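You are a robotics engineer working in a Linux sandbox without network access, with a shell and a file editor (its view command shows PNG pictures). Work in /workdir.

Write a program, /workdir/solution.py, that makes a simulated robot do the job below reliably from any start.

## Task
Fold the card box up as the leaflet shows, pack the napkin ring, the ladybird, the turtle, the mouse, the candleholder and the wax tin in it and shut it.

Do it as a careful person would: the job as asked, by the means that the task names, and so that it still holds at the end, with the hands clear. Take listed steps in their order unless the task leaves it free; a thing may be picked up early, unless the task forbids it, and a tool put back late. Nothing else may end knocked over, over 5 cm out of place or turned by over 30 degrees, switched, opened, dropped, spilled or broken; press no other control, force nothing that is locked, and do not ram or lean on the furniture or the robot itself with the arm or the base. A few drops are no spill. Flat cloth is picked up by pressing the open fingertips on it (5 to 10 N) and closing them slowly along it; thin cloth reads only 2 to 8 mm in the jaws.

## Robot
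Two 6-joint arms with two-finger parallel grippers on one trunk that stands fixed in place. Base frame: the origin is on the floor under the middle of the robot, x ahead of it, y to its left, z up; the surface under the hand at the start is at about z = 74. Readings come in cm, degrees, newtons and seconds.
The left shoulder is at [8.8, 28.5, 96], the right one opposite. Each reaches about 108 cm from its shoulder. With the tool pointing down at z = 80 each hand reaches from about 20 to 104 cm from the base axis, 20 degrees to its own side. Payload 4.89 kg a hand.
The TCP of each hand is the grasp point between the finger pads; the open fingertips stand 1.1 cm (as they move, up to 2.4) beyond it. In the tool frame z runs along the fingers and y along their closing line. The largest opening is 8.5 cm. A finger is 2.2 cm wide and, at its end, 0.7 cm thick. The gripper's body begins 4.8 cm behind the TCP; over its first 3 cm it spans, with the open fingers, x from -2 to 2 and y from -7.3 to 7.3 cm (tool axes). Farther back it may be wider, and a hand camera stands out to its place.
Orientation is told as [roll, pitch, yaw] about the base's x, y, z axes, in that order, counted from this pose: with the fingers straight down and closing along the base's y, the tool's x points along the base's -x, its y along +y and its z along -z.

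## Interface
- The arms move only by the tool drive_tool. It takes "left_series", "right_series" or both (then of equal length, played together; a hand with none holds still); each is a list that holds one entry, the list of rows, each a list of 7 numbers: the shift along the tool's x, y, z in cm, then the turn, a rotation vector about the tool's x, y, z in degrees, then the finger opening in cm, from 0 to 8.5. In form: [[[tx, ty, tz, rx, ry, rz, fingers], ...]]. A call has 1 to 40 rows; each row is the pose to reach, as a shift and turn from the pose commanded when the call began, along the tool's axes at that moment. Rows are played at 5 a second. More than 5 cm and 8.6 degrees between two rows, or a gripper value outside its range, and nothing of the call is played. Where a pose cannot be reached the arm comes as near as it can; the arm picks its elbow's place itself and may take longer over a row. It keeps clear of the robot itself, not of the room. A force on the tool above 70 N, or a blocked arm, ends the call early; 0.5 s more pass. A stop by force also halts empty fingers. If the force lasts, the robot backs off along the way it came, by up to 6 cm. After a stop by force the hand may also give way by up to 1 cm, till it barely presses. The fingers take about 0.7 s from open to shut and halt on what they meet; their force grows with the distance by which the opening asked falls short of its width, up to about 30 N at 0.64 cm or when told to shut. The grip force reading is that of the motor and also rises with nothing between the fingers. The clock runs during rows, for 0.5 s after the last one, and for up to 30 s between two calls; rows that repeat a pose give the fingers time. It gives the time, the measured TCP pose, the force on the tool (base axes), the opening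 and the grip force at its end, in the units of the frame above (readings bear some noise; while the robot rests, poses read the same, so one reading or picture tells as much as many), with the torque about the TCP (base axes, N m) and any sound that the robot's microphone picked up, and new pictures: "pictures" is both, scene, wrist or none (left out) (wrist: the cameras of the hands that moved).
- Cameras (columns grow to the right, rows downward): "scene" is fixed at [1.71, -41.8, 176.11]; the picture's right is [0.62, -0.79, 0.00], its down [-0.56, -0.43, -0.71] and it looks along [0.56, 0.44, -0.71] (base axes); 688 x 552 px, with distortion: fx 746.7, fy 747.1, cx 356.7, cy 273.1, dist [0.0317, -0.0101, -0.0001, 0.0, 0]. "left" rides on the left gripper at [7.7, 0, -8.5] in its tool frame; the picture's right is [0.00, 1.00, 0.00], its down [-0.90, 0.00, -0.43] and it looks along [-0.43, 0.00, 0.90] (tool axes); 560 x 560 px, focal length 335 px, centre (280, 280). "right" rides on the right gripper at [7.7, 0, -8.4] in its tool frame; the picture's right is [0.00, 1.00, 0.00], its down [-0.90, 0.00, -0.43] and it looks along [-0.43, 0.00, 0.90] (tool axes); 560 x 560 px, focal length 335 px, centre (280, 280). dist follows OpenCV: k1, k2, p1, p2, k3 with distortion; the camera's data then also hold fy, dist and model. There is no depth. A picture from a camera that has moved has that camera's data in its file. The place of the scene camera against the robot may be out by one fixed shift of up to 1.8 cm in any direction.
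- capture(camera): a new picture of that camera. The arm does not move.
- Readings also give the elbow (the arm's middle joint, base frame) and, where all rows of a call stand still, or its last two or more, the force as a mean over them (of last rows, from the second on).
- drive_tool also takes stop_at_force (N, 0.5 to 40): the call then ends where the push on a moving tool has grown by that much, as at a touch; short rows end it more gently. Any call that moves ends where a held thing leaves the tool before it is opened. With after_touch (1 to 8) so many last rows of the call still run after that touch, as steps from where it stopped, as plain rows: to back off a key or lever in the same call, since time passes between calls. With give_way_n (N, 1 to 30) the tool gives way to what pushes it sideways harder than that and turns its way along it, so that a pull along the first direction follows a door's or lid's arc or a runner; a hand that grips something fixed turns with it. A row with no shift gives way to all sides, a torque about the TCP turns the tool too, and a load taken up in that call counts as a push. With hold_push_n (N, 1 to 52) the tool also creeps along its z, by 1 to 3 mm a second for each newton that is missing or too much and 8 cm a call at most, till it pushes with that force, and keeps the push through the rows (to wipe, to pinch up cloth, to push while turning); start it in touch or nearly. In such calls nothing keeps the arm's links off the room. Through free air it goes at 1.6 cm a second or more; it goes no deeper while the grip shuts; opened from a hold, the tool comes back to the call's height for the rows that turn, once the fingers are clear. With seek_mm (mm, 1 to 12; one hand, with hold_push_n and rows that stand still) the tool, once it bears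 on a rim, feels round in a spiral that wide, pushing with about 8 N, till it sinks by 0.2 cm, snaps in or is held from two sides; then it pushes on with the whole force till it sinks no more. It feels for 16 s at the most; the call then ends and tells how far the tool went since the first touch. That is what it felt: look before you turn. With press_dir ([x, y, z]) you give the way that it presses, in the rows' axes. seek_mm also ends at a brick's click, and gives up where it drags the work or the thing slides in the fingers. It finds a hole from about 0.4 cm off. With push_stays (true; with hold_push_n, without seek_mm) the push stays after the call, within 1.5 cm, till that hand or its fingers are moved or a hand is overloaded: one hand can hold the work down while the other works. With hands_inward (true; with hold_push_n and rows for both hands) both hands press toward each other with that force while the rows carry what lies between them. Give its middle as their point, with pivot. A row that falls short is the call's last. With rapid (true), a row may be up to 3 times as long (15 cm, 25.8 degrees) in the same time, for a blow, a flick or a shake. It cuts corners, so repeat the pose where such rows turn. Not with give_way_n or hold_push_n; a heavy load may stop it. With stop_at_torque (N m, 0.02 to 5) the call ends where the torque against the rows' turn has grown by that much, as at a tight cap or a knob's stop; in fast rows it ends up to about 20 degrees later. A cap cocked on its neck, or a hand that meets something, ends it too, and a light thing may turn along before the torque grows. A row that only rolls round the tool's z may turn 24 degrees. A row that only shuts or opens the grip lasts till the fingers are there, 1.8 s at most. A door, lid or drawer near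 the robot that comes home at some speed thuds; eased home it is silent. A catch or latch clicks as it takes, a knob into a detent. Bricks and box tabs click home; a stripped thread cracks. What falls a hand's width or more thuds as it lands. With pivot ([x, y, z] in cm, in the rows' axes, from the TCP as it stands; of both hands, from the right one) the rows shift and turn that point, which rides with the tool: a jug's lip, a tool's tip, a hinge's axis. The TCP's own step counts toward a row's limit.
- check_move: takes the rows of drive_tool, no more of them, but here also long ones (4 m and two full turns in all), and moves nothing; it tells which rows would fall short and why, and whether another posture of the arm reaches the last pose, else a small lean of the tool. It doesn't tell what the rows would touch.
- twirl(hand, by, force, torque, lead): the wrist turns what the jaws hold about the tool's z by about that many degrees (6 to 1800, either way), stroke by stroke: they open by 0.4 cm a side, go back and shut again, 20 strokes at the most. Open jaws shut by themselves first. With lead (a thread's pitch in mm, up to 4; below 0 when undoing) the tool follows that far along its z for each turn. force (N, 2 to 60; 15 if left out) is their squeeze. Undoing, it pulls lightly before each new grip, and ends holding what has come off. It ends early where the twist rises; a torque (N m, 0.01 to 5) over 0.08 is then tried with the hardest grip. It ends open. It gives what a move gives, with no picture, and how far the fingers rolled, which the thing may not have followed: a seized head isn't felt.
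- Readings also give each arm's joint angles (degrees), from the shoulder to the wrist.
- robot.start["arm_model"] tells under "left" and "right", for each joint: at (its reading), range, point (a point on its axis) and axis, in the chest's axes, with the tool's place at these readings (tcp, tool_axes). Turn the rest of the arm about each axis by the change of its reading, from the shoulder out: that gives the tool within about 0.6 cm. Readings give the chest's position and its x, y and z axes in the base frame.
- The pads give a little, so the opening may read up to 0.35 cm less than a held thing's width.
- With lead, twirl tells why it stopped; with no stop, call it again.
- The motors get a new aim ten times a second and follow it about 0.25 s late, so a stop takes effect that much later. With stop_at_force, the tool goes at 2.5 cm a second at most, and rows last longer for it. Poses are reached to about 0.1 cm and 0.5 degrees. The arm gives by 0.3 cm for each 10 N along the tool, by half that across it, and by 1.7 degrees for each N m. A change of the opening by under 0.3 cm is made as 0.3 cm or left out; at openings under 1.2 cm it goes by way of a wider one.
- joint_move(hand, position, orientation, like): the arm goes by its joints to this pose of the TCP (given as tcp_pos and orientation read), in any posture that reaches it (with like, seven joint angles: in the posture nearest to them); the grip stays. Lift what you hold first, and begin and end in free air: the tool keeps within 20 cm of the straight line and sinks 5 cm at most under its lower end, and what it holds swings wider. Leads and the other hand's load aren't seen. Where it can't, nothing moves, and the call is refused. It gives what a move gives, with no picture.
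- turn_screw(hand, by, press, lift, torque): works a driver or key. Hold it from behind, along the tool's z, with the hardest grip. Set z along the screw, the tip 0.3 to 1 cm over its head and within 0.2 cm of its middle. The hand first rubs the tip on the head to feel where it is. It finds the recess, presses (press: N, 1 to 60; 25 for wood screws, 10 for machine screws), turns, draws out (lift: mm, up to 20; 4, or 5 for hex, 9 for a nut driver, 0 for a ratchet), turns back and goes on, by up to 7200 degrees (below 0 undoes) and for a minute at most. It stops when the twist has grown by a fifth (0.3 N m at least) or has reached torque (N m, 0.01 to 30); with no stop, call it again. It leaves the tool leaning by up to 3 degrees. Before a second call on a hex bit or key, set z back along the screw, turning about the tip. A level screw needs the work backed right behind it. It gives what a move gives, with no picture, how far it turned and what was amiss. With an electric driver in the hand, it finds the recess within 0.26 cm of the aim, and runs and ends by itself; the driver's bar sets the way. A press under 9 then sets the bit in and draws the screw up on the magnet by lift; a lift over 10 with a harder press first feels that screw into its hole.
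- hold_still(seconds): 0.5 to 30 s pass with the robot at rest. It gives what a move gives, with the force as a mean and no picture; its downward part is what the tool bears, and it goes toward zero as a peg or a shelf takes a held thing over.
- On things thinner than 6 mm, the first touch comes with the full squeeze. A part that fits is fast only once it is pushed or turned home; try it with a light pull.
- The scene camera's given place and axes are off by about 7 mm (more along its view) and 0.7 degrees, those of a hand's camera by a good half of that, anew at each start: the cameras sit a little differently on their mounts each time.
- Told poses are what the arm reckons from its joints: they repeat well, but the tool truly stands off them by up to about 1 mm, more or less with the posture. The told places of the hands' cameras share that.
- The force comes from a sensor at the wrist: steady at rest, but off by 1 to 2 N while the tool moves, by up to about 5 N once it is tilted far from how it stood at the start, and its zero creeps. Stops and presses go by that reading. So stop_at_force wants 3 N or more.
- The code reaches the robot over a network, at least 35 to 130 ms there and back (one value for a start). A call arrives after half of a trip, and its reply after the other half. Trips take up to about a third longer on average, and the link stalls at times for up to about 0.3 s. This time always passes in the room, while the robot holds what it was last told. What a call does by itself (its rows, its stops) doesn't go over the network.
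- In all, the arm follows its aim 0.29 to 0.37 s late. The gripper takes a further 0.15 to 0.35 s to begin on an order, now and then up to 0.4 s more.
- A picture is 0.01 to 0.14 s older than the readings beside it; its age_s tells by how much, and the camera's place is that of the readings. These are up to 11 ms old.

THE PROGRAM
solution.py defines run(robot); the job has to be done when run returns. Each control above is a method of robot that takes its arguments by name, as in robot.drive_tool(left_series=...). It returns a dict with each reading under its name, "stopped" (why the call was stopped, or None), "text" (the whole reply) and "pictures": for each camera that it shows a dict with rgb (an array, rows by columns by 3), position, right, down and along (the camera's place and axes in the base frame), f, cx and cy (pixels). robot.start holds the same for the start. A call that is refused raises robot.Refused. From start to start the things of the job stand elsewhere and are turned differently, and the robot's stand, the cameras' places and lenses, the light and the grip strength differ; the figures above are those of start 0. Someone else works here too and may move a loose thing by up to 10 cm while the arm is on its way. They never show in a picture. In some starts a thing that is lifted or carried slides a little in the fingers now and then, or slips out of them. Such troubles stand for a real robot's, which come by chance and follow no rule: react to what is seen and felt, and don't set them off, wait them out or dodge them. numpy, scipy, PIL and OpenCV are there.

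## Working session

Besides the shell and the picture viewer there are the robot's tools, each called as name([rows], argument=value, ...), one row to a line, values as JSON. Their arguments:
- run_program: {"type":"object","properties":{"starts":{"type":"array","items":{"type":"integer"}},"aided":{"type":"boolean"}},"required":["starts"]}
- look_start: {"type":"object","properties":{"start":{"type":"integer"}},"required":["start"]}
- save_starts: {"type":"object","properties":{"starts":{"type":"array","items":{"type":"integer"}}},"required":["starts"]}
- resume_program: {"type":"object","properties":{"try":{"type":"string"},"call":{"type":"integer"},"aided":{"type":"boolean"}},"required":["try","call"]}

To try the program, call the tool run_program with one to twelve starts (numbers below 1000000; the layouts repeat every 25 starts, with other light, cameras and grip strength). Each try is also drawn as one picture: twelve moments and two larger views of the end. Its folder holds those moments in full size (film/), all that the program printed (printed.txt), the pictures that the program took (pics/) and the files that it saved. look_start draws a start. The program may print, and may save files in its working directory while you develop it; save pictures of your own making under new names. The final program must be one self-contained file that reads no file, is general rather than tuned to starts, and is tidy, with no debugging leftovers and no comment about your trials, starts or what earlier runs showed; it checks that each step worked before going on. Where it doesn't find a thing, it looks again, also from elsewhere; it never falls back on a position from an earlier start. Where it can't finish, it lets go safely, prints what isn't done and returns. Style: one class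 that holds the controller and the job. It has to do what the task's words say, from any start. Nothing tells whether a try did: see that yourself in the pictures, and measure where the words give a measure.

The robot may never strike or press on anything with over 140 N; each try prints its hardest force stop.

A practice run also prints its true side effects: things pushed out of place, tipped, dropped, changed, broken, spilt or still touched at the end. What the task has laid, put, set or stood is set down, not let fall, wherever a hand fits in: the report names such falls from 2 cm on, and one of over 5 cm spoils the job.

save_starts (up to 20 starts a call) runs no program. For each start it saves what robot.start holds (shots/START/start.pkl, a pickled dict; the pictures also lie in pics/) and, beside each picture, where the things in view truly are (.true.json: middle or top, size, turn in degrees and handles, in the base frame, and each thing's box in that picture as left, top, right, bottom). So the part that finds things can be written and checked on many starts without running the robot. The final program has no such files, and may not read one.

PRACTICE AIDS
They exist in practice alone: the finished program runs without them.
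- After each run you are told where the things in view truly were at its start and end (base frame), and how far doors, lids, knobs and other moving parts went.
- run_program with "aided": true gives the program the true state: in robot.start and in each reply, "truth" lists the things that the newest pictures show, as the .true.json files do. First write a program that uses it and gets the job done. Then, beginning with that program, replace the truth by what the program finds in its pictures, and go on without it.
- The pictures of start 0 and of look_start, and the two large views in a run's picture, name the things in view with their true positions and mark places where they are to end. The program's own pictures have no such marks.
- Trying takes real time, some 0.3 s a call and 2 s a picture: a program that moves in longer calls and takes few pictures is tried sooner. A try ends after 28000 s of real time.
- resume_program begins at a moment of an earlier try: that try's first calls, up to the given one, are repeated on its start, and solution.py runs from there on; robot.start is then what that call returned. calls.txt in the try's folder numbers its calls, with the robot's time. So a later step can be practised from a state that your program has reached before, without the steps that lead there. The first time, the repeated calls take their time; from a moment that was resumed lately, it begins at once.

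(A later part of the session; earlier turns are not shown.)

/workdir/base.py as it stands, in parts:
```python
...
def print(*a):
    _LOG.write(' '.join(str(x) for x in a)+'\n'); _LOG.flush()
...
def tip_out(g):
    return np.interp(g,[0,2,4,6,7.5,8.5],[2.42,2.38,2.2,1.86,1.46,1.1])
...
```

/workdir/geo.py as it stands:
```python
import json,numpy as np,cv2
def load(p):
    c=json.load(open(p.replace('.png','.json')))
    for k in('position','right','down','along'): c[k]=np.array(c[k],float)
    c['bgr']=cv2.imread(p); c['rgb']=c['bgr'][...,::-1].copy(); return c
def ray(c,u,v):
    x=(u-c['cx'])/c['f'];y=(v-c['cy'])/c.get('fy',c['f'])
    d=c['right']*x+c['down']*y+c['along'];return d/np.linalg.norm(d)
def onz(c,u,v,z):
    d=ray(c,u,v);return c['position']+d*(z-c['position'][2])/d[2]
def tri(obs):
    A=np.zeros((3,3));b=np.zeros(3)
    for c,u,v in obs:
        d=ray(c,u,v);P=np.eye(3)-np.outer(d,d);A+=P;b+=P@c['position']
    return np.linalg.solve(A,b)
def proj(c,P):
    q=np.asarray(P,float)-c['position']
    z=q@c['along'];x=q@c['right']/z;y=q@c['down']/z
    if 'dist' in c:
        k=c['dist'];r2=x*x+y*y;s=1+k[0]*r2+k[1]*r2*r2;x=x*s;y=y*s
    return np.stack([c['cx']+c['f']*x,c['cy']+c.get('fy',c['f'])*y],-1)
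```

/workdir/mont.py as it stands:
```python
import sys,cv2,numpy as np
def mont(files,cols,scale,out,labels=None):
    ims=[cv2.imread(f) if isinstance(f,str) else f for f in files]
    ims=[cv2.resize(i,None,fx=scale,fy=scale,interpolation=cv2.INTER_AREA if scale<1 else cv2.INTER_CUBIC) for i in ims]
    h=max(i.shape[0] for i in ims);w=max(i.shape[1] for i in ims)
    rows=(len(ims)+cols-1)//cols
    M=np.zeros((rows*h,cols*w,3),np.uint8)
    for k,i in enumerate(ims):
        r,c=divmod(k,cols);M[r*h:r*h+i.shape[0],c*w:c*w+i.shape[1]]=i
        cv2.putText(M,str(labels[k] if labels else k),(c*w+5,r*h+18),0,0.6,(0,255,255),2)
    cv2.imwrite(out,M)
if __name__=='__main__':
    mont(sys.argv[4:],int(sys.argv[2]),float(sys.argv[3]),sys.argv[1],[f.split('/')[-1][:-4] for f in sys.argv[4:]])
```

```bash
cd /workdir; ./L
```

```text
/workdir/runs/014_start3
fold60     t=45 l[-12.96   2.09   3.24] F[-7.7 -0.1  3.2] LS=55.8 box [76.2, 12.1] -6.0 
rel        t=47 l[-14.79   2.04   1.09] F[ 0.6 -0.5  0.1] LS=28.3 box [76.2, 12.1] -6.0 
fold90     t=51 l[-10.47   2.09   3.89] F[-3.9 -0.6  0.2] LS=87.7 box [76.2, 12.1] -6.0 
rel        t=53 l[-14.1    2.07   2.16] F[ 0.3 -0.5  0. ] LS=45.3 box [76.2, 12.1] -6.0 
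fold90     t=56 l[-10.52   2.08   3.8 ] F[-3.6 -0.9 -0.4] LS=87.5 box [76.2, 12.1] -6.0 
rel        t=59 l[-14.12   2.08   2.14] F[ 0.1 -0.3 -0.1] LS=48.0 box [76.2, 12.1] -6.0 
fold110    t=62 l[-9.21  2.06  3.67] F[-4.4 -1.4  0.3] LS=107.1 box [76.2, 12.1] -6.0 
rel        t=64 l[-12.93   2.05   3.08] F[ 0.4 -0.2  0. ] LS=56.5 box [76.2, 12.1] -6.0 
fold120    t=68 l[-8.57  2.01  3.42] F[-4.4 -0.2  0.7] LS=118.2 box [76.2, 12.1] -6.0 
rel        t=70 l[-12.16   2.02   3.39] F[-0.1 -0.4 -0.7] LS=67.2 box [76.2, 12.1] -6.0 
fold130    t=74 l[-7.99  2.07  3.13] F[-3.6 -0.6  1.4] LS=128.4 box [76.2, 12.1] -6.0 
rel        t=76 l[-11.3    2.02   3.64] F[-0.1 -0.2 -0.2] LS=78.0 box [76.2, 12.1] -6.0 
fold140    t=79 l[-7.61  2.06  2.8 ] F[-5.  -1.   3.7] LS=136.6 LBE=-4.2 box [76.2, 12.1] -6.0 
rel        t=82 l[-10.61   2.03   3.71] F[-0.1 -0.2 -0.5] LS=86.4 LBE=-1.1 LFE=-1.0 box [76.2, 12.1] -6.0 
fold140    t=85 l[-7.55  2.04  2.81] F[-4.3 -0.5  4.4] LS=136.7 LBE=-4.5 box [76.2, 12.1] -6.0 
rel        t=87 l[-10.59   2.04   3.7 ] F[-0.1 -0.4 -0.4] LS=86.5 LBE=-1.1 LFE=-1.1 box [76.2, 12.1] -6.0 
fold160    t=91 l[-6.92  2.09  1.96] F[-8.6  0.2 10.5] LS=152.6 LBE=-49.1 LFE=-49.1 box [76.3, 12.1] -6.0 
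rel        t=93 l[-9.55  2.02  3.79] F[-0.4 -0.4 -0.2] LS=101.3 LBE=-24.6 LFE=-24.6 box [76.3, 12.1] -6.0 
fold175    t=96 l[-6.73  2.04  1.46] F[-13.5   1.1  19.9] LS=161.1 LBE=-78.6 LFE=-78.6 box [76.3, 12.1] -6.0 
rel        t=99 l[-9.06  2.02  3.65] F[-1.1 -0.4 -0.6] LS=109.8 LBE=-39.8 LFE=-39.8 box [76.3, 12.1] -6.0 
wait       t=129 l[-9.05  2.02  3.65] F[-1.3 -0.2 -0.5] LS=109.8 LBE=-39.8 LFE=-39.8 box [76.3, 12.1] -6.0 
```

```bash
cd /workdir
python3 -c "
from geo import *
from mont import mont
import json
out=[]
for i in range(25):
    s=3.4
    xx,yy=np.meshgrid(np.arange(130,45,-1/s),np.arange(80,-58,-1/s),indexing='ij')
    P=np.stack([xx,yy,np.full_like(xx,74.2)],-1)
    acc=np.zeros(P.shape,np.uint8)
    for cam in ('scene','right','left'):
        c=load(f'shots/{i}/pics/000_{cam}.png');q=proj(c,P).astype(np.float32)
        im=cv2.remap(c['bgr'],q[...,0],q[...,1],cv2.INTER_LINEAR)
        ok=(im.max(-1)>45)&((P-c['position'])@c['along']>0)
        if cam!='scene': ok&=(q[...,1]<345)|((abs(q[...,0]-285)<115)&(q[...,1]<520))
        acc[ok]=im[ok]
    px=lambda x,y:(int((80-y)*s),int((130-x)*s))
    for b in (42,-42): cv2.circle(acc,px(6,b),int(92*s),(255,255,0),1)
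    for x in (60,80,100): cv2.line(acc,px(x,80),px(x,76),(255,255,255),2)
    cv2.line(acc,px(45,0),px(50,0),(255,255,255),2)
    out.append(acc)
mont(out,4,1,'v/a.png')
"
```

```text
(no output)
```

View /workdir/v/a.png

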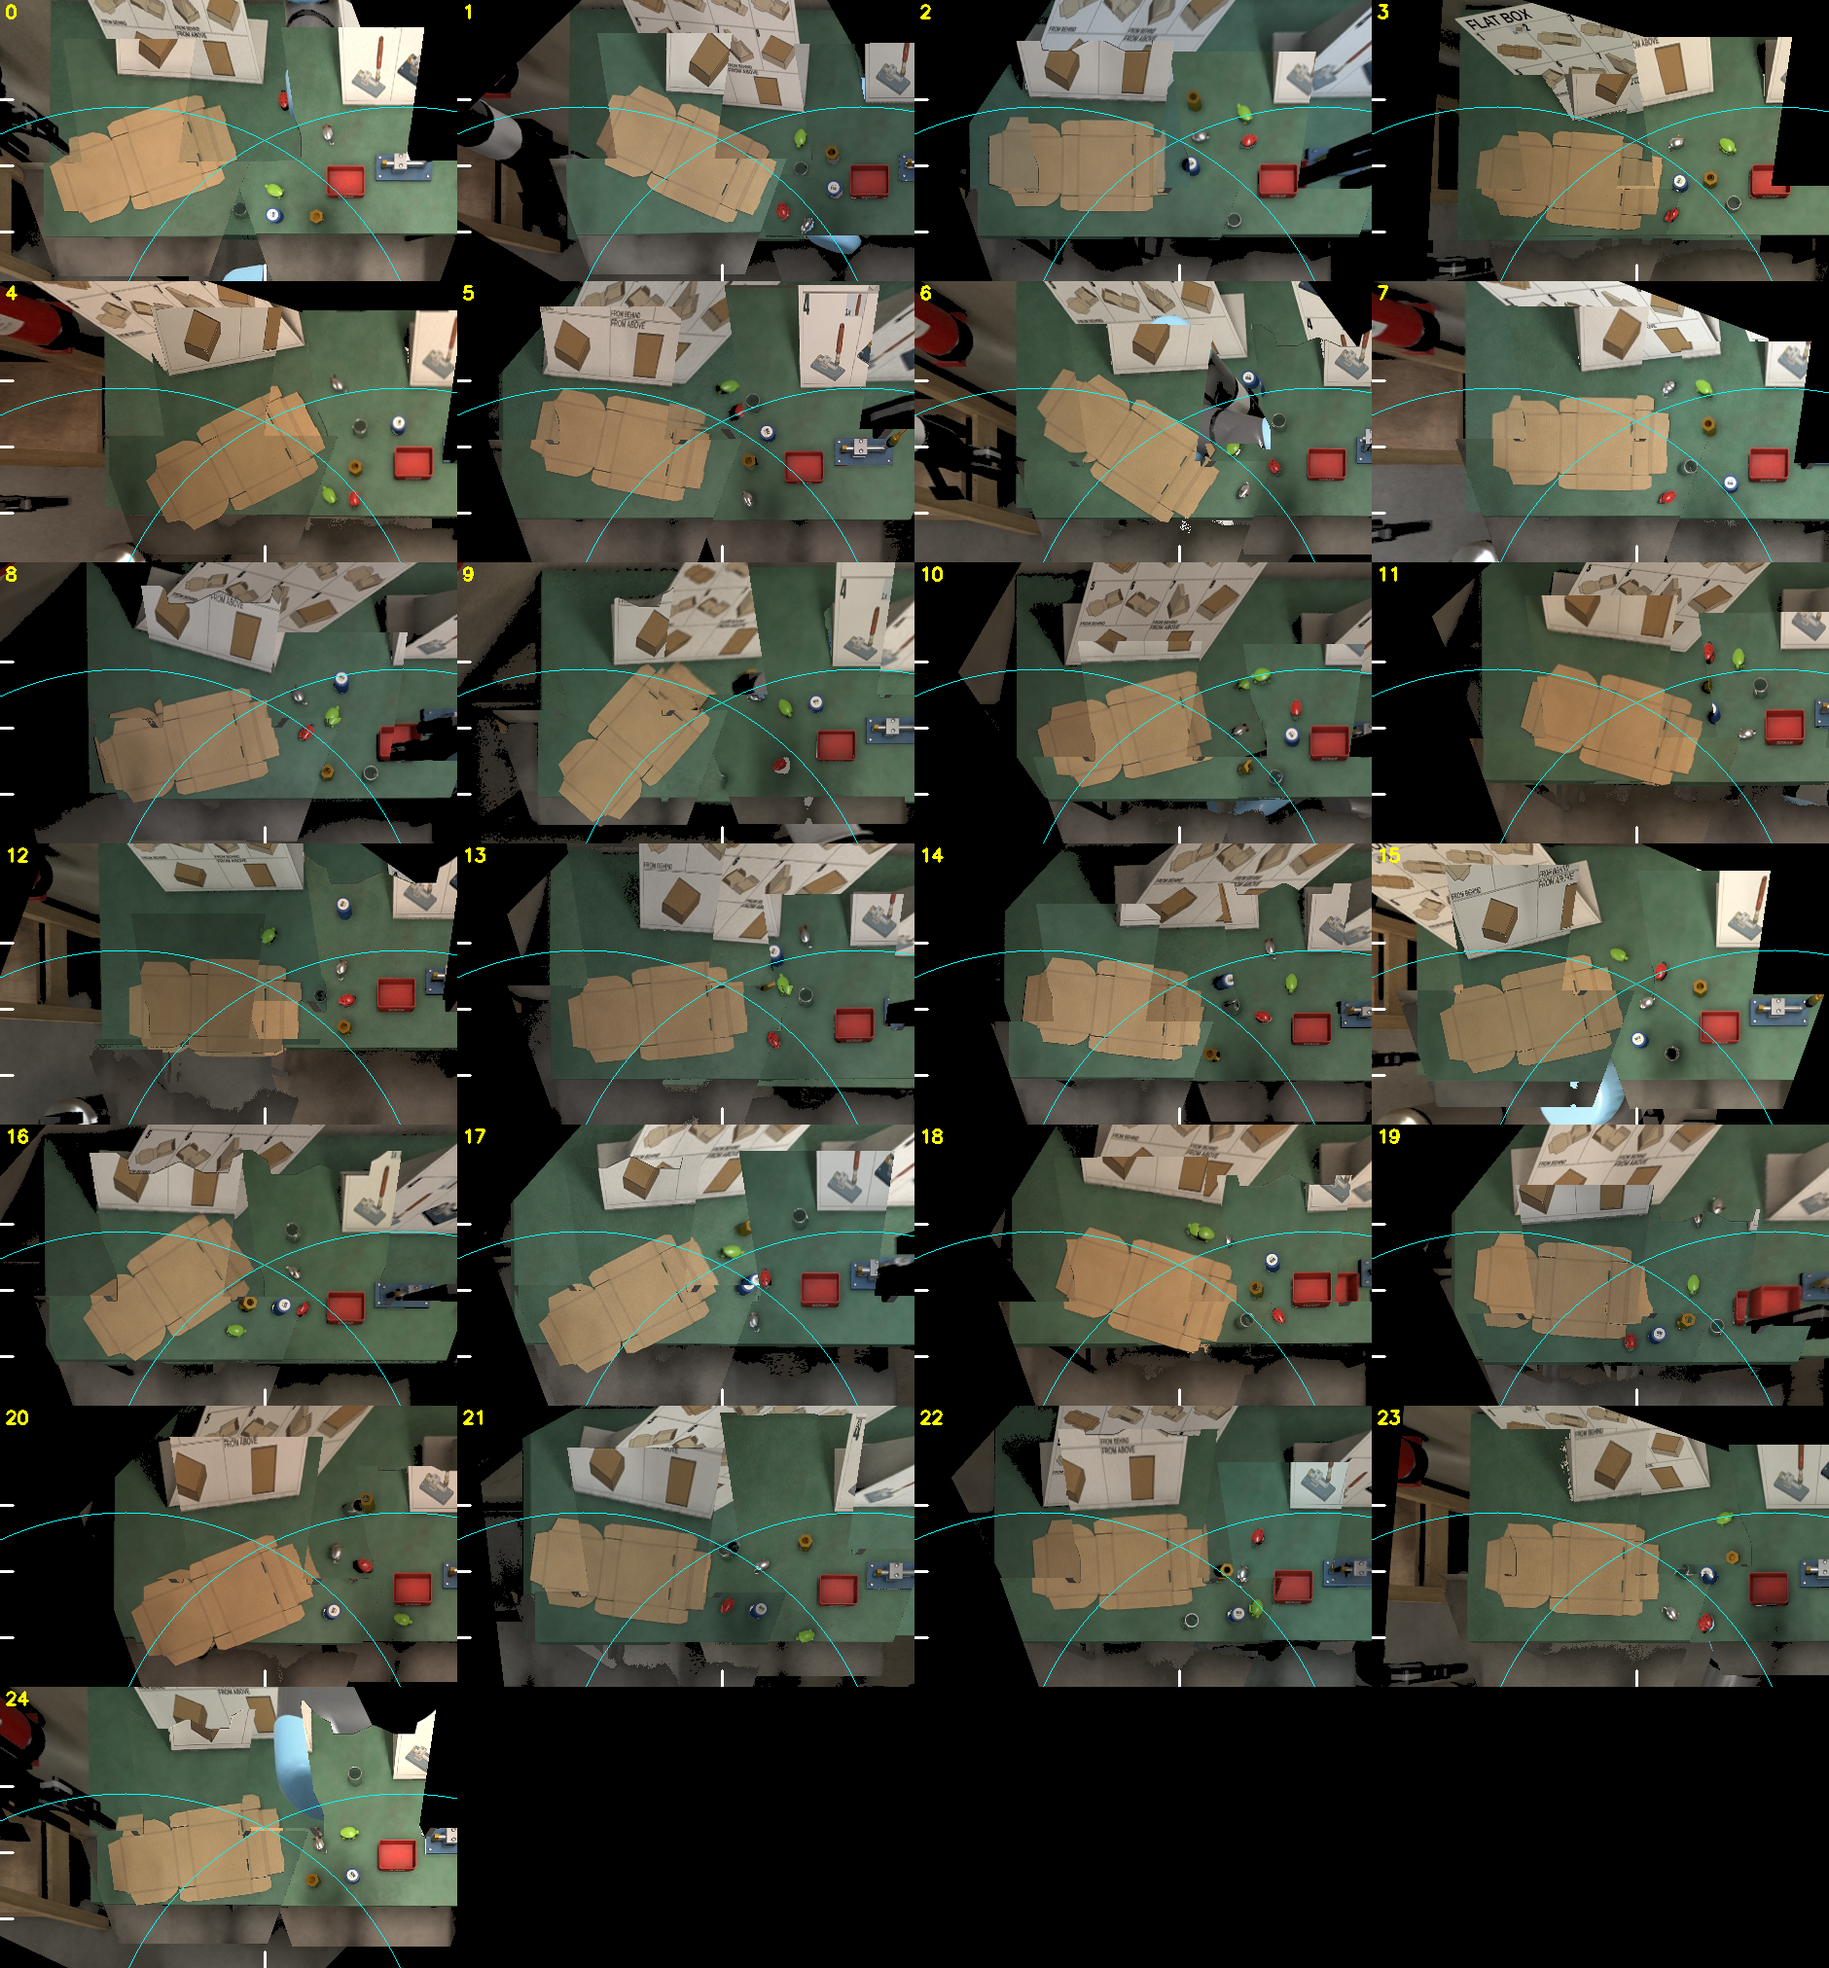

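```bash
cd /workdir && python3 -c "
import json,numpy as np,collections
acc=collections.defaultdict(list)
for i in range(25):
    t={}
    for c in ['scene','left','right']:
        for x in json.load(open(f'shots/{i}/pics/000_{c}.true.json'))['things']: t[x['name']]=x
    b=t['card box'];a=np.radians(b['yaw']);B=np.array([[np.cos(a),np.sin(a)],[-np.sin(a),np.cos(a)]])
    for n,x in t.items():
        if 'pivot' in x:
            f=lambda p:B@(np.array(p[:2])-b['centre'][:2])
            acc[n].append([*f(x['pivot']),*f(x['centre']),*(f(x['handles'][0]) if 'handles' in x else (0,0))])
        elif 'card' not in n: acc[n].append(x['size'])
for n,v in acc.items(): print(n,len(v),np.round(np.mean(v,0),2),np.round(np.std(v,0).max(),2))
from geo import *
import glob
U=np.array([np.cos(np.radians(18)),np.sin(np.radians(18)),0]);V=np.array([-U[1],U[0],0]);O=np.array([83.7,30.4,74.3])
s=50
def rect(f,v0,v1,u0,u1):
    vv,uu=np.meshgrid(np.arange(v0,v1,1/s),np.arange(u0,u1,1/s))
    c=load(f); q=proj(c,O+uu[...,None]*U+vv[...,None]*V).astype(np.float32)
    return cv2.remap(c['bgr'],q[...,0],q[...,1],cv2.INTER_CUBIC)
a=rect('runs/004_start0/pics/009_left.png',-21,-5,-15,2);b=rect('runs/004_start0/pics/011_left.png',12,35,-15,2)
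cv2.imwrite('v/a.png',np.hstack([a,b]))
"
```

```text
napkin ring 25 [4.  4.2 2. ] 0.0
ladybird 25 [5.3 3.  1.9] 0.0
turtle 25 [5.7 3.3 1.9] 0.0
mouse 25 [5.8 3.1 2.1] 0.0
candleholder 24 [3.6 4.2 2. ] 0.0
wax tin 25 [4.4 4.4 1.9] 0.0
card box left back ear 25 [-11.61   8.33 -11.53  11.03 -10.56  13.07] 0.08
card box left lid wing 22 [ -8.68  21.64 -10.55  21.95 -11.89  23.04] 0.13
card box left side 24 [-9.160e+00  0.000e+00 -1.156e+01 -1.000e-02  0.000e+00  0.000e+00] 0.06
card box back wall 22 [1.000e-02 8.650e+00 1.000e-02 1.106e+01 0.000e+00 0.000e+00] 0.07
tray 21 [11.   8.5  2.4] 0.0
card box lid 17 [1.000e-02 1.346e+01 1.000e-02 2.162e+01 0.000e+00 0.000e+00] 0.11
card box lid flap 8 [ 0.08 29.76  0.06 31.71  0.08 32.97] 0.2
card box left front ear 21 [-11.64  -8.32 -11.56 -11.24 -10.58 -13.51] 0.07
card box front wall 14 [ 1.000e-02 -8.650e+00 -2.000e-02 -1.106e+01  0.000e+00  0.000e+00] 0.05
card box wall top 7 [-1.000e-02 -1.347e+01 -1.000e-02 -1.382e+01  0.000e+00  0.000e+00] 0.08
card box right lid wing 3 [ 8.77 21.61 10.65 21.94 11.99 23.  ] 0.16
card box right back ear 5 [11.65  8.27 11.59 10.98 11.15 13.03] 0.08
card box inner wall 5 [ -0.02 -14.15  -0.05 -16.52  -0.04 -18.07] 0.08
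card box right front ear 1 [ 11.66  -8.41  11.54 -11.34  11.07 -13.56] 0.0
```

View /workdir/v/a.png

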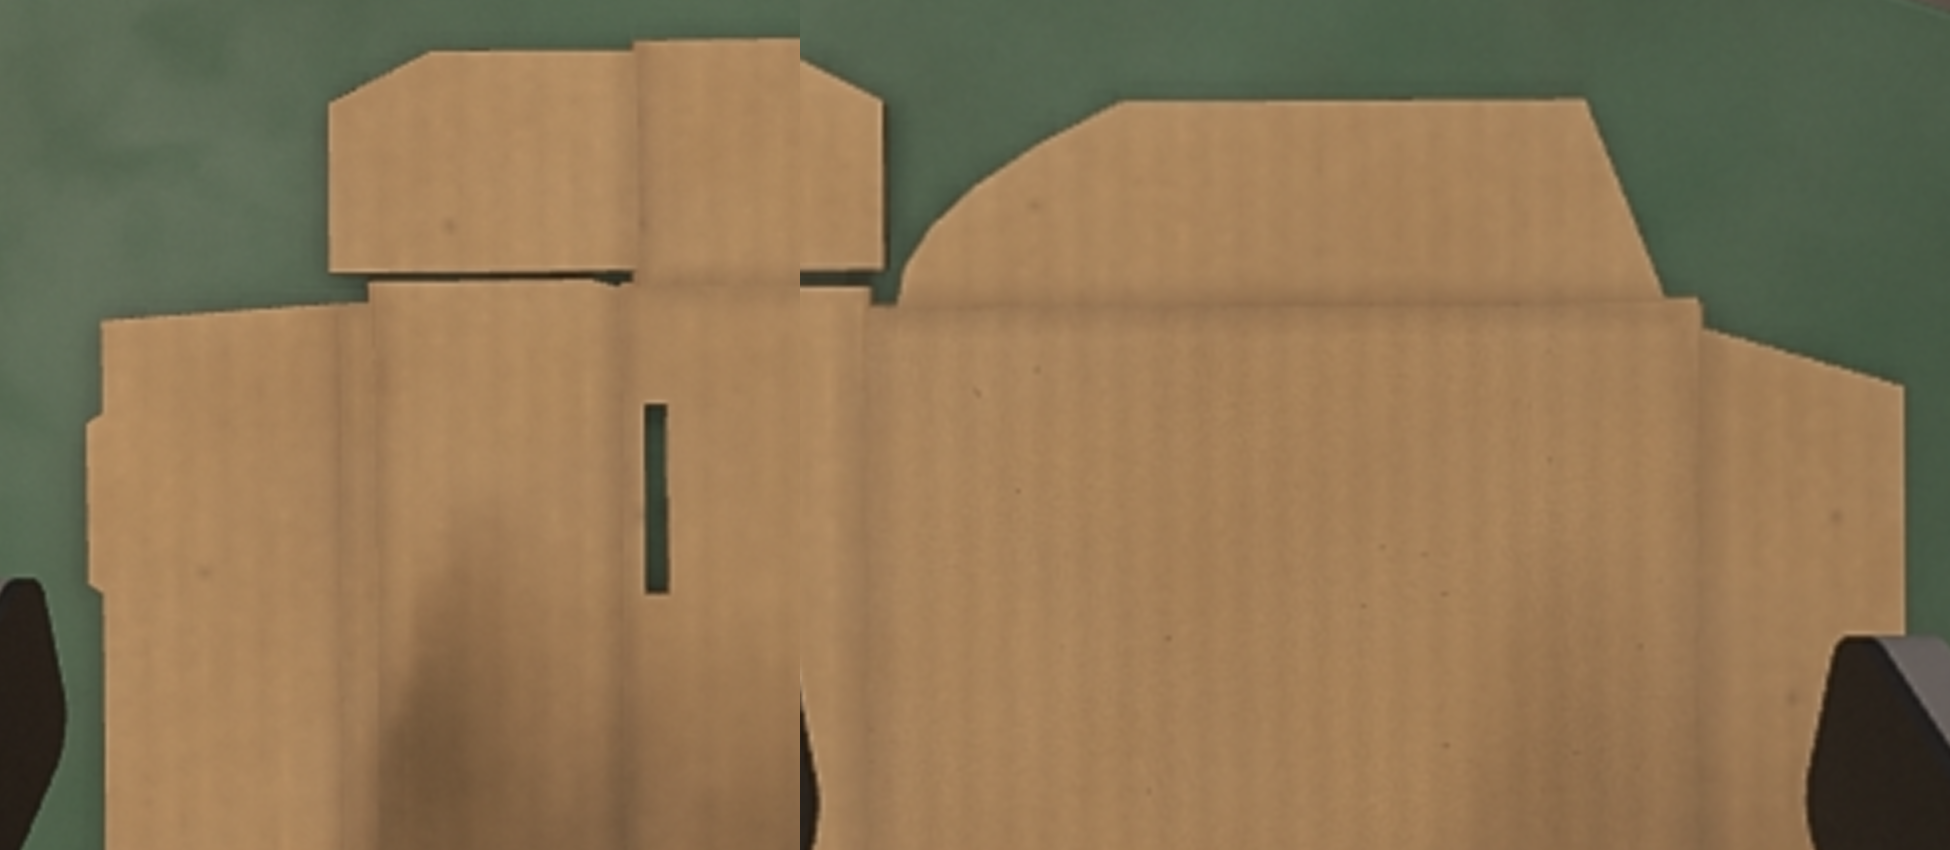

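```bash
cd /workdir && ls && cat base.py && cat geo.py && cat mont.py && cat L && ls runs
```

```text
L
base.py
geo.py
mont.py
pics
runs
shots
solution.py
start0
v
import numpy as np, cv2, pickle, time
from scipy.spatial.transform import Rotation as Rot, Slerp
_LOG=open('log.txt','w')
def print(*a):
    _LOG.write(' '.join(str(x) for x in a)+'\n'); _LOG.flush()
np.set_printoptions(suppress=True,linewidth=200)
R0=np.diag([-1.,1.,-1.])
H=('left','right')
def rpy(r,p,y): return Rot.from_euler('xyz',[r,p,y],degrees=True).as_matrix()@R0
def rot(ax,a):
    ax=np.array(ax,float); return Rot.from_rotvec(ax/np.linalg.norm(ax)*a,degrees=True).as_matrix()
def tip_out(g):
    return np.interp(g,[0,2,4,6,7.5,8.5],[2.42,2.38,2.2,1.86,1.46,1.1])
class Ctl:
    def __init__(s,robot):
        s.robot=robot; s.last=robot.start; s.show=H
        s.cmd={}
        for h in H: s.sync(h)
        s.grip={h:float(np.clip(s.last[h+'_width'],0,8.5)) for h in H}
        s.T={}
        s.note(robot.start)
    def note(s,r):
        s.last=r
        for t in r.get('truth',[]): s.T[t['name']]=t
    def meas(s,h): return (np.array(s.last[h+'_tcp_pos'],float),rpy(*s.last[h+'_orientation']))
    def sync(s,h): s.cmd[h]=s.meas(h)
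    def frame(s):
        b=s.T['card box']; s.O=np.array([*b['centre'][:2],74.0]); s.yaw=b['yaw']; s.B=rot([0,0,1],s.yaw)
    def W(s,u,v,z): return s.O+s.B@np.array([u,v,z],float)
    def ori(s,yaw=0,lean=0,toward=0):
        "hand body leans by lean toward box direction (deg from +u)"
        t=np.radians(toward)
        return s.B@rot([-np.sin(t),np.cos(t),0],lean)@rpy(0,0,yaw)
    def tip(s,uvz,R,g=0,off=(0,0)):
        "pose whose fingertip point (offset in tool x,y) is at uvz"
        return (s.W(*uvz)-R@np.array([off[0],off[1],tip_out(g)]),R,g)
    def play(s,paths,pics='none',step=4.0,turn=8.0,**kw):
        "paths: hand -> list of (p,R,g); same length for both"
        hs=list(paths); n=len(paths[hs[0]]); dense={h:[] for h in hs}
        prev={h:(*s.cmd[h],s.grip[h]) for h in hs}
        for i in range(n):
            m=1
            for h in hs:
                p0,Ra,_=prev[h];p,R,g=paths[h][i]
                m=max(m,np.ceil(np.linalg.norm(p-p0)/step-1e-6),np.ceil(np.degrees(Rot.from_matrix(Ra.T@R).magnitude())/turn-1e-6))
            m=int(m)
            for h in hs:
                p0,Ra,g0=prev[h];p,R,g=paths[h][i];rv=Rot.from_matrix(Ra.T@R).as_rotvec()
                for k in range(1,m+1):
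                    f=k/m; dense[h].append((p0+(p-p0)*f,Ra@Rot.from_rotvec(rv*f).as_matrix(),g0+(g-g0)*f))
                prev[h]=paths[h][i]
        N=len(dense[hs[0]])
        for a in range(0,N,40):
            args={}
            for h in hs:
                p0,Rc=s.cmd[h]
                args[h+'_series']=[[[*map(float,Rc.T@(p-p0)),*map(float,Rot.from_matrix(Rc.T@R).as_rotvec(degrees=True)),float(np.clip(g,0,8.5))] for p,R,g in dense[h][a:a+40]]]
            r=s.robot.drive_tool(**args,pictures=pics if a+40>=N else 'none',**kw); s.note(r)
            for h in hs:
                p,R,g=dense[h][a:a+40][-1]; s.cmd[h]=(p,R); s.grip[h]=g
                pm,Rm=s.meas(h)
                if r['stopped'] or 'hold_push_n' in kw or np.linalg.norm(pm-p)>1.2:
                    if not r['stopped'] and 'hold_push_n' not in kw: print('SHORT',h,np.round(pm-p,2), r['text'][:200] if not r['text'].startswith('time') else r['text'][-200:])
                    s.sync(h)
            if r['stopped']:
                if 'stop_at_force' not in kw: print('STOP',r['stopped'])
                break
        return r
    def go(s,h,*poses,**kw): return s.play({h:list(poses)},**kw)
    def up(s,h,dz,**kw):
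        p,R=s.cmd[h]; return s.go(h,(p+[0,0,dz],R,s.grip[h]),**kw)
    def tipnow(s,h):
        p,R=s.meas(h); return s.B.T@(p+R[:,2]*tip_out(s.last[h+'_width'])-s.O)
    def F(s,h): return s.B.T@np.array(s.last[h+'_force'])
    def rep(s,tag=''):
        tr=s.last.get('truth',[])
        a=' '.join('%s=%.1f'%(''.join(w[0] for w in t['name'].split()[2:]).upper() if t['name'] not in('card box lid',) else 'LID',t['now']) for t in tr if 'now' in t and abs(t['now'])>0.6)
        b=s.T['card box']
        print('%-10s t=%.0f'%(tag,s.last['time']),*['%s%s F%s'%(h[0],np.round(s.tipnow(h),2),np.round(s.F(h),1)) for h in s.show],a,'box',b['centre'][:2],b['yaw'],b['tilt'] or '', *[l for l in s.last['text'].split('\n') if 'sound' in l or 'heard' in l])
    def hold(s,h,n=15,rows=4):
        p,R=s.cmd[h]
        r=s.go(h,*[(p,R,s.grip[h])]*rows,hold_push_n=n,push_stays=True,press_dir=[float(x) for x in R.T@[0,0,-1.]])
        return r
    def wait(s,t): s.note(s.robot.hold_still(seconds=t))
import json,numpy as np,cv2
def load(p):
    c=json.load(open(p.replace('.png','.json')))
    for k in('position','right','down','along'): c[k]=np.array(c[k],float)
    c['bgr']=cv2.imread(p); c['rgb']=c['bgr'][...,::-1].copy(); return c
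def ray(c,u,v):
    x=(u-c['cx'])/c['f'];y=(v-c['cy'])/c.get('fy',c['f'])
    d=c['right']*x+c['down']*y+c['along'];return d/np.linalg.norm(d)
def onz(c,u,v,z):
    d=ray(c,u,v);return c['position']+d*(z-c['position'][2])/d[2]
def tri(obs):
    A=np.zeros((3,3));b=np.zeros(3)
    for c,u,v in obs:
        d=ray(c,u,v);P=np.eye(3)-np.outer(d,d);A+=P;b+=P@c['position']
    return np.linalg.solve(A,b)
def proj(c,P):
    q=np.asarray(P,float)-c['position']
    z=q@c['along'];x=q@c['right']/z;y=q@c['down']/z
    if 'dist' in c:
        k=c['dist'];r2=x*x+y*y;s=1+k[0]*r2+k[1]*r2*r2;x=x*s;y=y*s
    return np.stack([c['cx']+c['f']*x,c['cy']+c.get('fy',c['f'])*y],-1)
import sys,cv2,numpy as np
def mont(files,cols,scale,out,labels=None):
    ims=[cv2.imread(f) if isinstance(f,str) else f for f in files]
    ims=[cv2.resize(i,None,fx=scale,fy=scale,interpolation=cv2.INTER_AREA if scale<1 else cv2.INTER_CUBIC) for i in ims]
    h=max(i.shape[0] for i in ims);w=max(i.shape[1] for i in ims)
    rows=(len(ims)+cols-1)//cols
    M=np.zeros((rows*h,cols*w,3),np.uint8)
    for k,i in enumerate(ims):
        r,c=divmod(k,cols);M[r*h:r*h+i.shape[0],c*w:c*w+i.shape[1]]=i
        cv2.putText(M,str(labels[k] if labels else k),(c*w+5,r*h+18),0,0.6,(0,255,255),2)
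    cv2.imwrite(out,M)
if __name__=='__main__':
    mont(sys.argv[4:],int(sys.argv[2]),float(sys.argv[3]),sys.argv[1],[f.split('/')[-1][:-4] for f in sys.argv[4:]])
#!/bin/bash
d=$(ls -d /workdir/runs/* | tail -1); echo $d; cat $d/log.txt | cut -c1-${1:-230}
002_start1
004_start0
005_start0
006_start3
007_start3
008_start3
009_start3
010_start3
011_start3
012_start3
013_start3
014_start3
```

```bash
cd /workdir && diff base.py solution.py; ls start0 start0/pics shots/3 shots/3/pics; cat shots/3/pics/000_scene.true.json | head -c 5000
```

```text
84a85,101
> def run(robot):
>     c=Ctl(robot); c.frame(); t0=time.time(); c.show=['left']
>     Rl=c.ori()
>     c.go('left',c.tip((-17,2,3),c.ori(90)),c.tip((-17,2,3),Rl))
>     def P(a):
>         A=np.radians(a)
>         if a<90: return c.tip((-9.15-4.8*np.cos(A)-1.1-0.14*np.sin(A),2,max(0.2,4.0*np.sin(A)-0.3)),Rl)
>         return c.tip((-9.15-3.7*np.cos(A)-1.1-0.14*np.sin(A),2,0.14+3.7*np.sin(A)-0.14*np.cos(A)),Rl)
>     a=20
>     c.go('left',c.tip((-15.5,2,1),Rl))
>     for top in (60,90,90,110,120,130,140,140,160,175):
>         c.go('left',*[P(x) for x in np.linspace(a,top,8)]); 
>         c.wait(0.6); c.rep('fold%d'%top)
>         a=max(20,c.T['card box left side']['now']-50)
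>         c.go('left',*[P(x) for x in np.linspace(top,a,8)]); c.rep('rel')
>     c.wait(30); c.rep('wait')
>     robot.capture(camera='scene')
shots/3:
pics
start.pkl

shots/3/pics:
000_left.json
000_left.png
000_left.true.json
000_right.json
000_right.png
000_right.true.json
000_scene.json
000_scene.png
000_scene.true.json

start0:
pics

start0/pics:
000_left.json
000_left.png
000_right.json
000_right.png
000_scene.json
000_scene.png
{"time_s": 0.0, "things": [{"name": "card box", "centre": [75.4, 12.0, 74.1], "size": [18.3, 17.3, 0.3], "yaw": -6.0, "tilt": 0, "foot_top_z": [74.0, 74.3], "box": [313, 155, 437, 250]}, {"name": "napkin ring", "centre": [67.6, -29.0, 75.0], "size": [4.0, 4.2, 2.0], "yaw": 23.0, "tilt": 0, "foot_top_z": [74.0, 76.0], "box": [321, 444, 354, 482]}, {"name": "card box inside", "top": [75.4, 12.2, 74.3], "size": [15.6, 13.6], "yaw": -6.0}, {"name": "ladybird", "centre": [64.8, -10.8, 74.9], "size": [5.3, 3.0, 1.9], "yaw": -47.0, "tilt": 0, "foot_top_z": [74.0, 75.9], "box": [297, 319, 327, 348]}, {"name": "turtle", "centre": [84.8, -27.3, 74.9], "size": [5.7, 3.3, 1.9], "yaw": -127.0, "tilt": 0, "foot_top_z": [74.0, 75.9], "box": [456, 424, 491, 463]}, {"name": "mouse", "centre": [85.8, -11.8, 75.0], "size": [5.8, 3.1, 2.1], "yaw": 107.0, "tilt": 0, "foot_top_z": [74.0, 76.1], "box": [448, 319, 479, 351]}, {"name": "candleholder", "centre": [74.7, -22.2, 75.0], "size": [3.6, 4.2, 2.0], "yaw": 144.0, "tilt": 0, "foot_top_z": [74.0, 76.0], "box": [374, 392, 407, 424]}, {"name": "wax tin", "centre": [73.8, -13.3, 74.9], "size": [4.4, 4.4, 1.9], "yaw": -23.0, "tilt": 0, "foot_top_z": [74.0, 75.9], "box": [362, 329, 395, 364]}, {"name": "card box left side", "centre": [63.9, 13.1, 74.1], "moves": "turns", "axis": [0.1, 1.0, 0.0], "pivot": [66.3, 12.9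, 74.1], "now": 0.0, "shut_open": [90.0, 0.0], "box": [282, 155, 321, 244]}, {"name": "card box left back ear", "centre": [65.0, 24.1, 74.1], "handles": [[66.1, 26.0, 74.1]], "moves": "turns", "axis": [1.0, -0.1, 0.0], "pivot": [64.6, 21.4, 74.1], "now": 0.0, "shut_open": [90.0, 0.0], "box": [293, 130, 321, 157]}, {"name": "card box left front ear", "centre": [62.8, 1.9, 74.1], "handles": [[63.6, -0.4, 74.1]], "moves": "turns", "axis": [-1.0, 0.1, 0.0], "pivot": [63.0, 4.9, 74.1], "now": -0.0, "shut_open": [90.0, 0.0], "box": [281, 241, 311, 277]}, {"name": "card box left lid wing", "centre": [67.0, 34.9, 74.1], "handles": [[65.8, 36.1, 74.1]], "moves": "turns", "axis": [0.1, 1.0, 0.0], "pivot": [68.8, 34.4, 74.1], "now": 0.0, "shut_open": [90.0, 0.0], "box": [304, 66, 331, 131]}, {"name": "card box back wall", "centre": [76.5, 23.0, 74.1], "moves": "turns", "axis": [1.0, -0.1, 0.0], "pivot": [76.2, 20.6, 74.1], "now": -0.0, "shut_open": [90.0, 0.0], "box": [321, 132, 433, 160]}, {"name": "card box lid", "centre": [77.5, 33.5, 74.1], "moves": "turns", "axis": [1.0, -0.1, 0.0], "pivot": [76.7, 25.4, 74.1], "now": 0.0, "shut_open": [90.0, 0.0], "box": [325, 64, 431, 137]}, {"name": "card box front wall", "centre": [74.3, 1.0, 74.1], "moves": "turns", "axis": [-1.0, 0.1, 0.0], "pivot": [74.6, 3.4, 74.1], "now": -0.0, "shut_open": [90.0, 0.0], "box": [311, 244, 437, 278]}, {"name": "card box wall top", "centre": [74.1, -1.7, 74.1], "moves": "turns", "axis": [-1.0, 0.1, 0.0], "pivot": [74.1, -1.4, 74.1], "now": -0.0, "shut_open": [90.0, 0.0], "box": [313, 272, 435, 281]}]}
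```

View /workdir/start0/pics/000_scene.png

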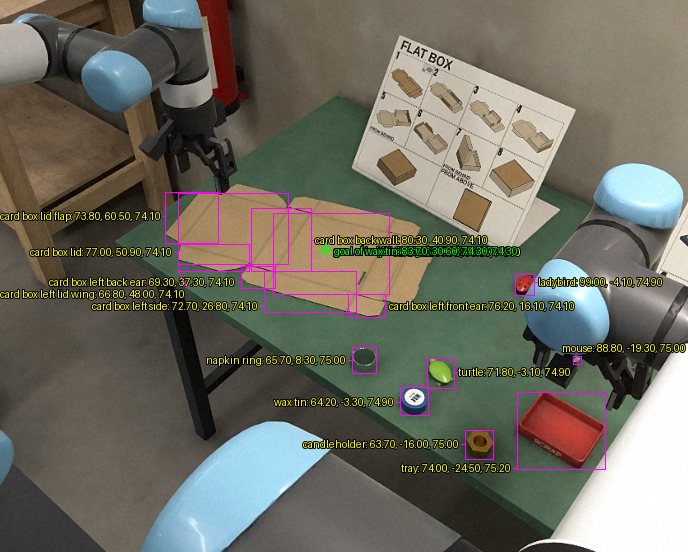

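```bash
cd /workdir && ls v pics; cat runs/013_start3/log.txt; ls runs/013_start3; cat runs/013_start3/calls.txt | head -40
```

```text
pics:

v:
a.png
b.png
m1.png
m2.png
hold       t=7 l[-15.61   1.99   6.1 ] F[-0.1 -0.2 -0.3]  box [75.5, 12.1] -5.0 
push       t=12 l[-14.07   2.09   0.07] F[-14.2   2.2   5.2]  box [75.8, 12.1] -6.0 
lift 0.30  t=13 l[-13.93   2.11   0.22] F[-13.5   3.   -1. ] LS=1.6 box [75.9, 12.1] -6.0 
lift 0.60  t=15 l[-13.83   2.16   0.42] F[-14.8   3.5  -1.1] LS=4.2 box [76.0, 12.1] -6.0 
lift 0.90  t=16 l[-13.73   2.18   0.69] F[-14.9   3.3  -1.6] LS=7.6 box [76.0, 12.1] -6.0 
lift 1.20  t=18 l[-13.67   2.19   1.03] F[-14.8   3.5  -1.6] LS=11.4 box [76.0, 12.1] -6.0 
lift 1.50  t=19 l[-13.46   2.18   1.36] F[-17.4   5.8  -0.7] LS=15.9 box [76.1, 12.1] -6.0 
lift 1.80  t=20 l[-13.35   2.17   1.64] F[-17.2   5.9  -0.2] LS=19.5 box [76.1, 12.1] -6.0 
lift 2.10  t=22 l[-13.2    2.17   2.01] F[-15.5   5.7   0.7] LS=24.4 box [76.2, 12.1] -6.0 
lift 2.40  t=23 l[-13.07   2.17   2.32] F[-15.    2.8   1.4] LS=28.2 box [76.2, 12.1] -6.0 
lift 2.70  t=25 l[-12.74   2.14   2.79] F[-15.6   2.7   4.1] LS=35.2 box [76.2, 12.1] -6.0 
lift 3.00  t=27 l[-12.4    2.17   3.19] F[-14.9   3.    5.7] LS=41.1 box [76.2, 12.1] -6.0 
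lift 3.30  t=28 l[-12.     2.14   3.59] F[-14.    2.4   7.9] LS=47.8 box [76.2, 12.1] -6.0 
lift 3.60  t=30 l[-11.5    2.11   3.98] F[-12.3   2.9   8.7] LS=55.7 box [76.2, 12.1] -6.0 
rel        t=34 l[-15.67   1.96   3.04] F[ 0.2 -0.1 -0.3] LS=24.8 box [76.2, 12.1] -6.0 
wait       t=38 l[-15.67   1.96   3.05] F[ 0.1 -0.3 -0.5] LS=24.8 box [76.2, 12.1] -6.0 
calls.txt
film
film.png
log.txt
pics
printed.txt
solution.py
1 3.9 s drive_tool
2 5.3 s drive_tool
3 7.2 s drive_tool
4 8.9 s drive_tool
5 9.8 s drive_tool
6 11.7 s drive_tool
7 13.2 s drive_tool
8 14.6 s drive_tool
9 16.1 s drive_tool
10 17.6 s drive_tool
11 19.0 s drive_tool
12 20.5 s drive_tool
13 22.0 s drive_tool
14 23.4 s drive_tool
15 24.9 s drive_tool
16 26.6 s drive_tool
17 28.2 s drive_tool
18 30.1 s drive_tool
19 34.0 s drive_tool
20 37.5 s hold_still
```

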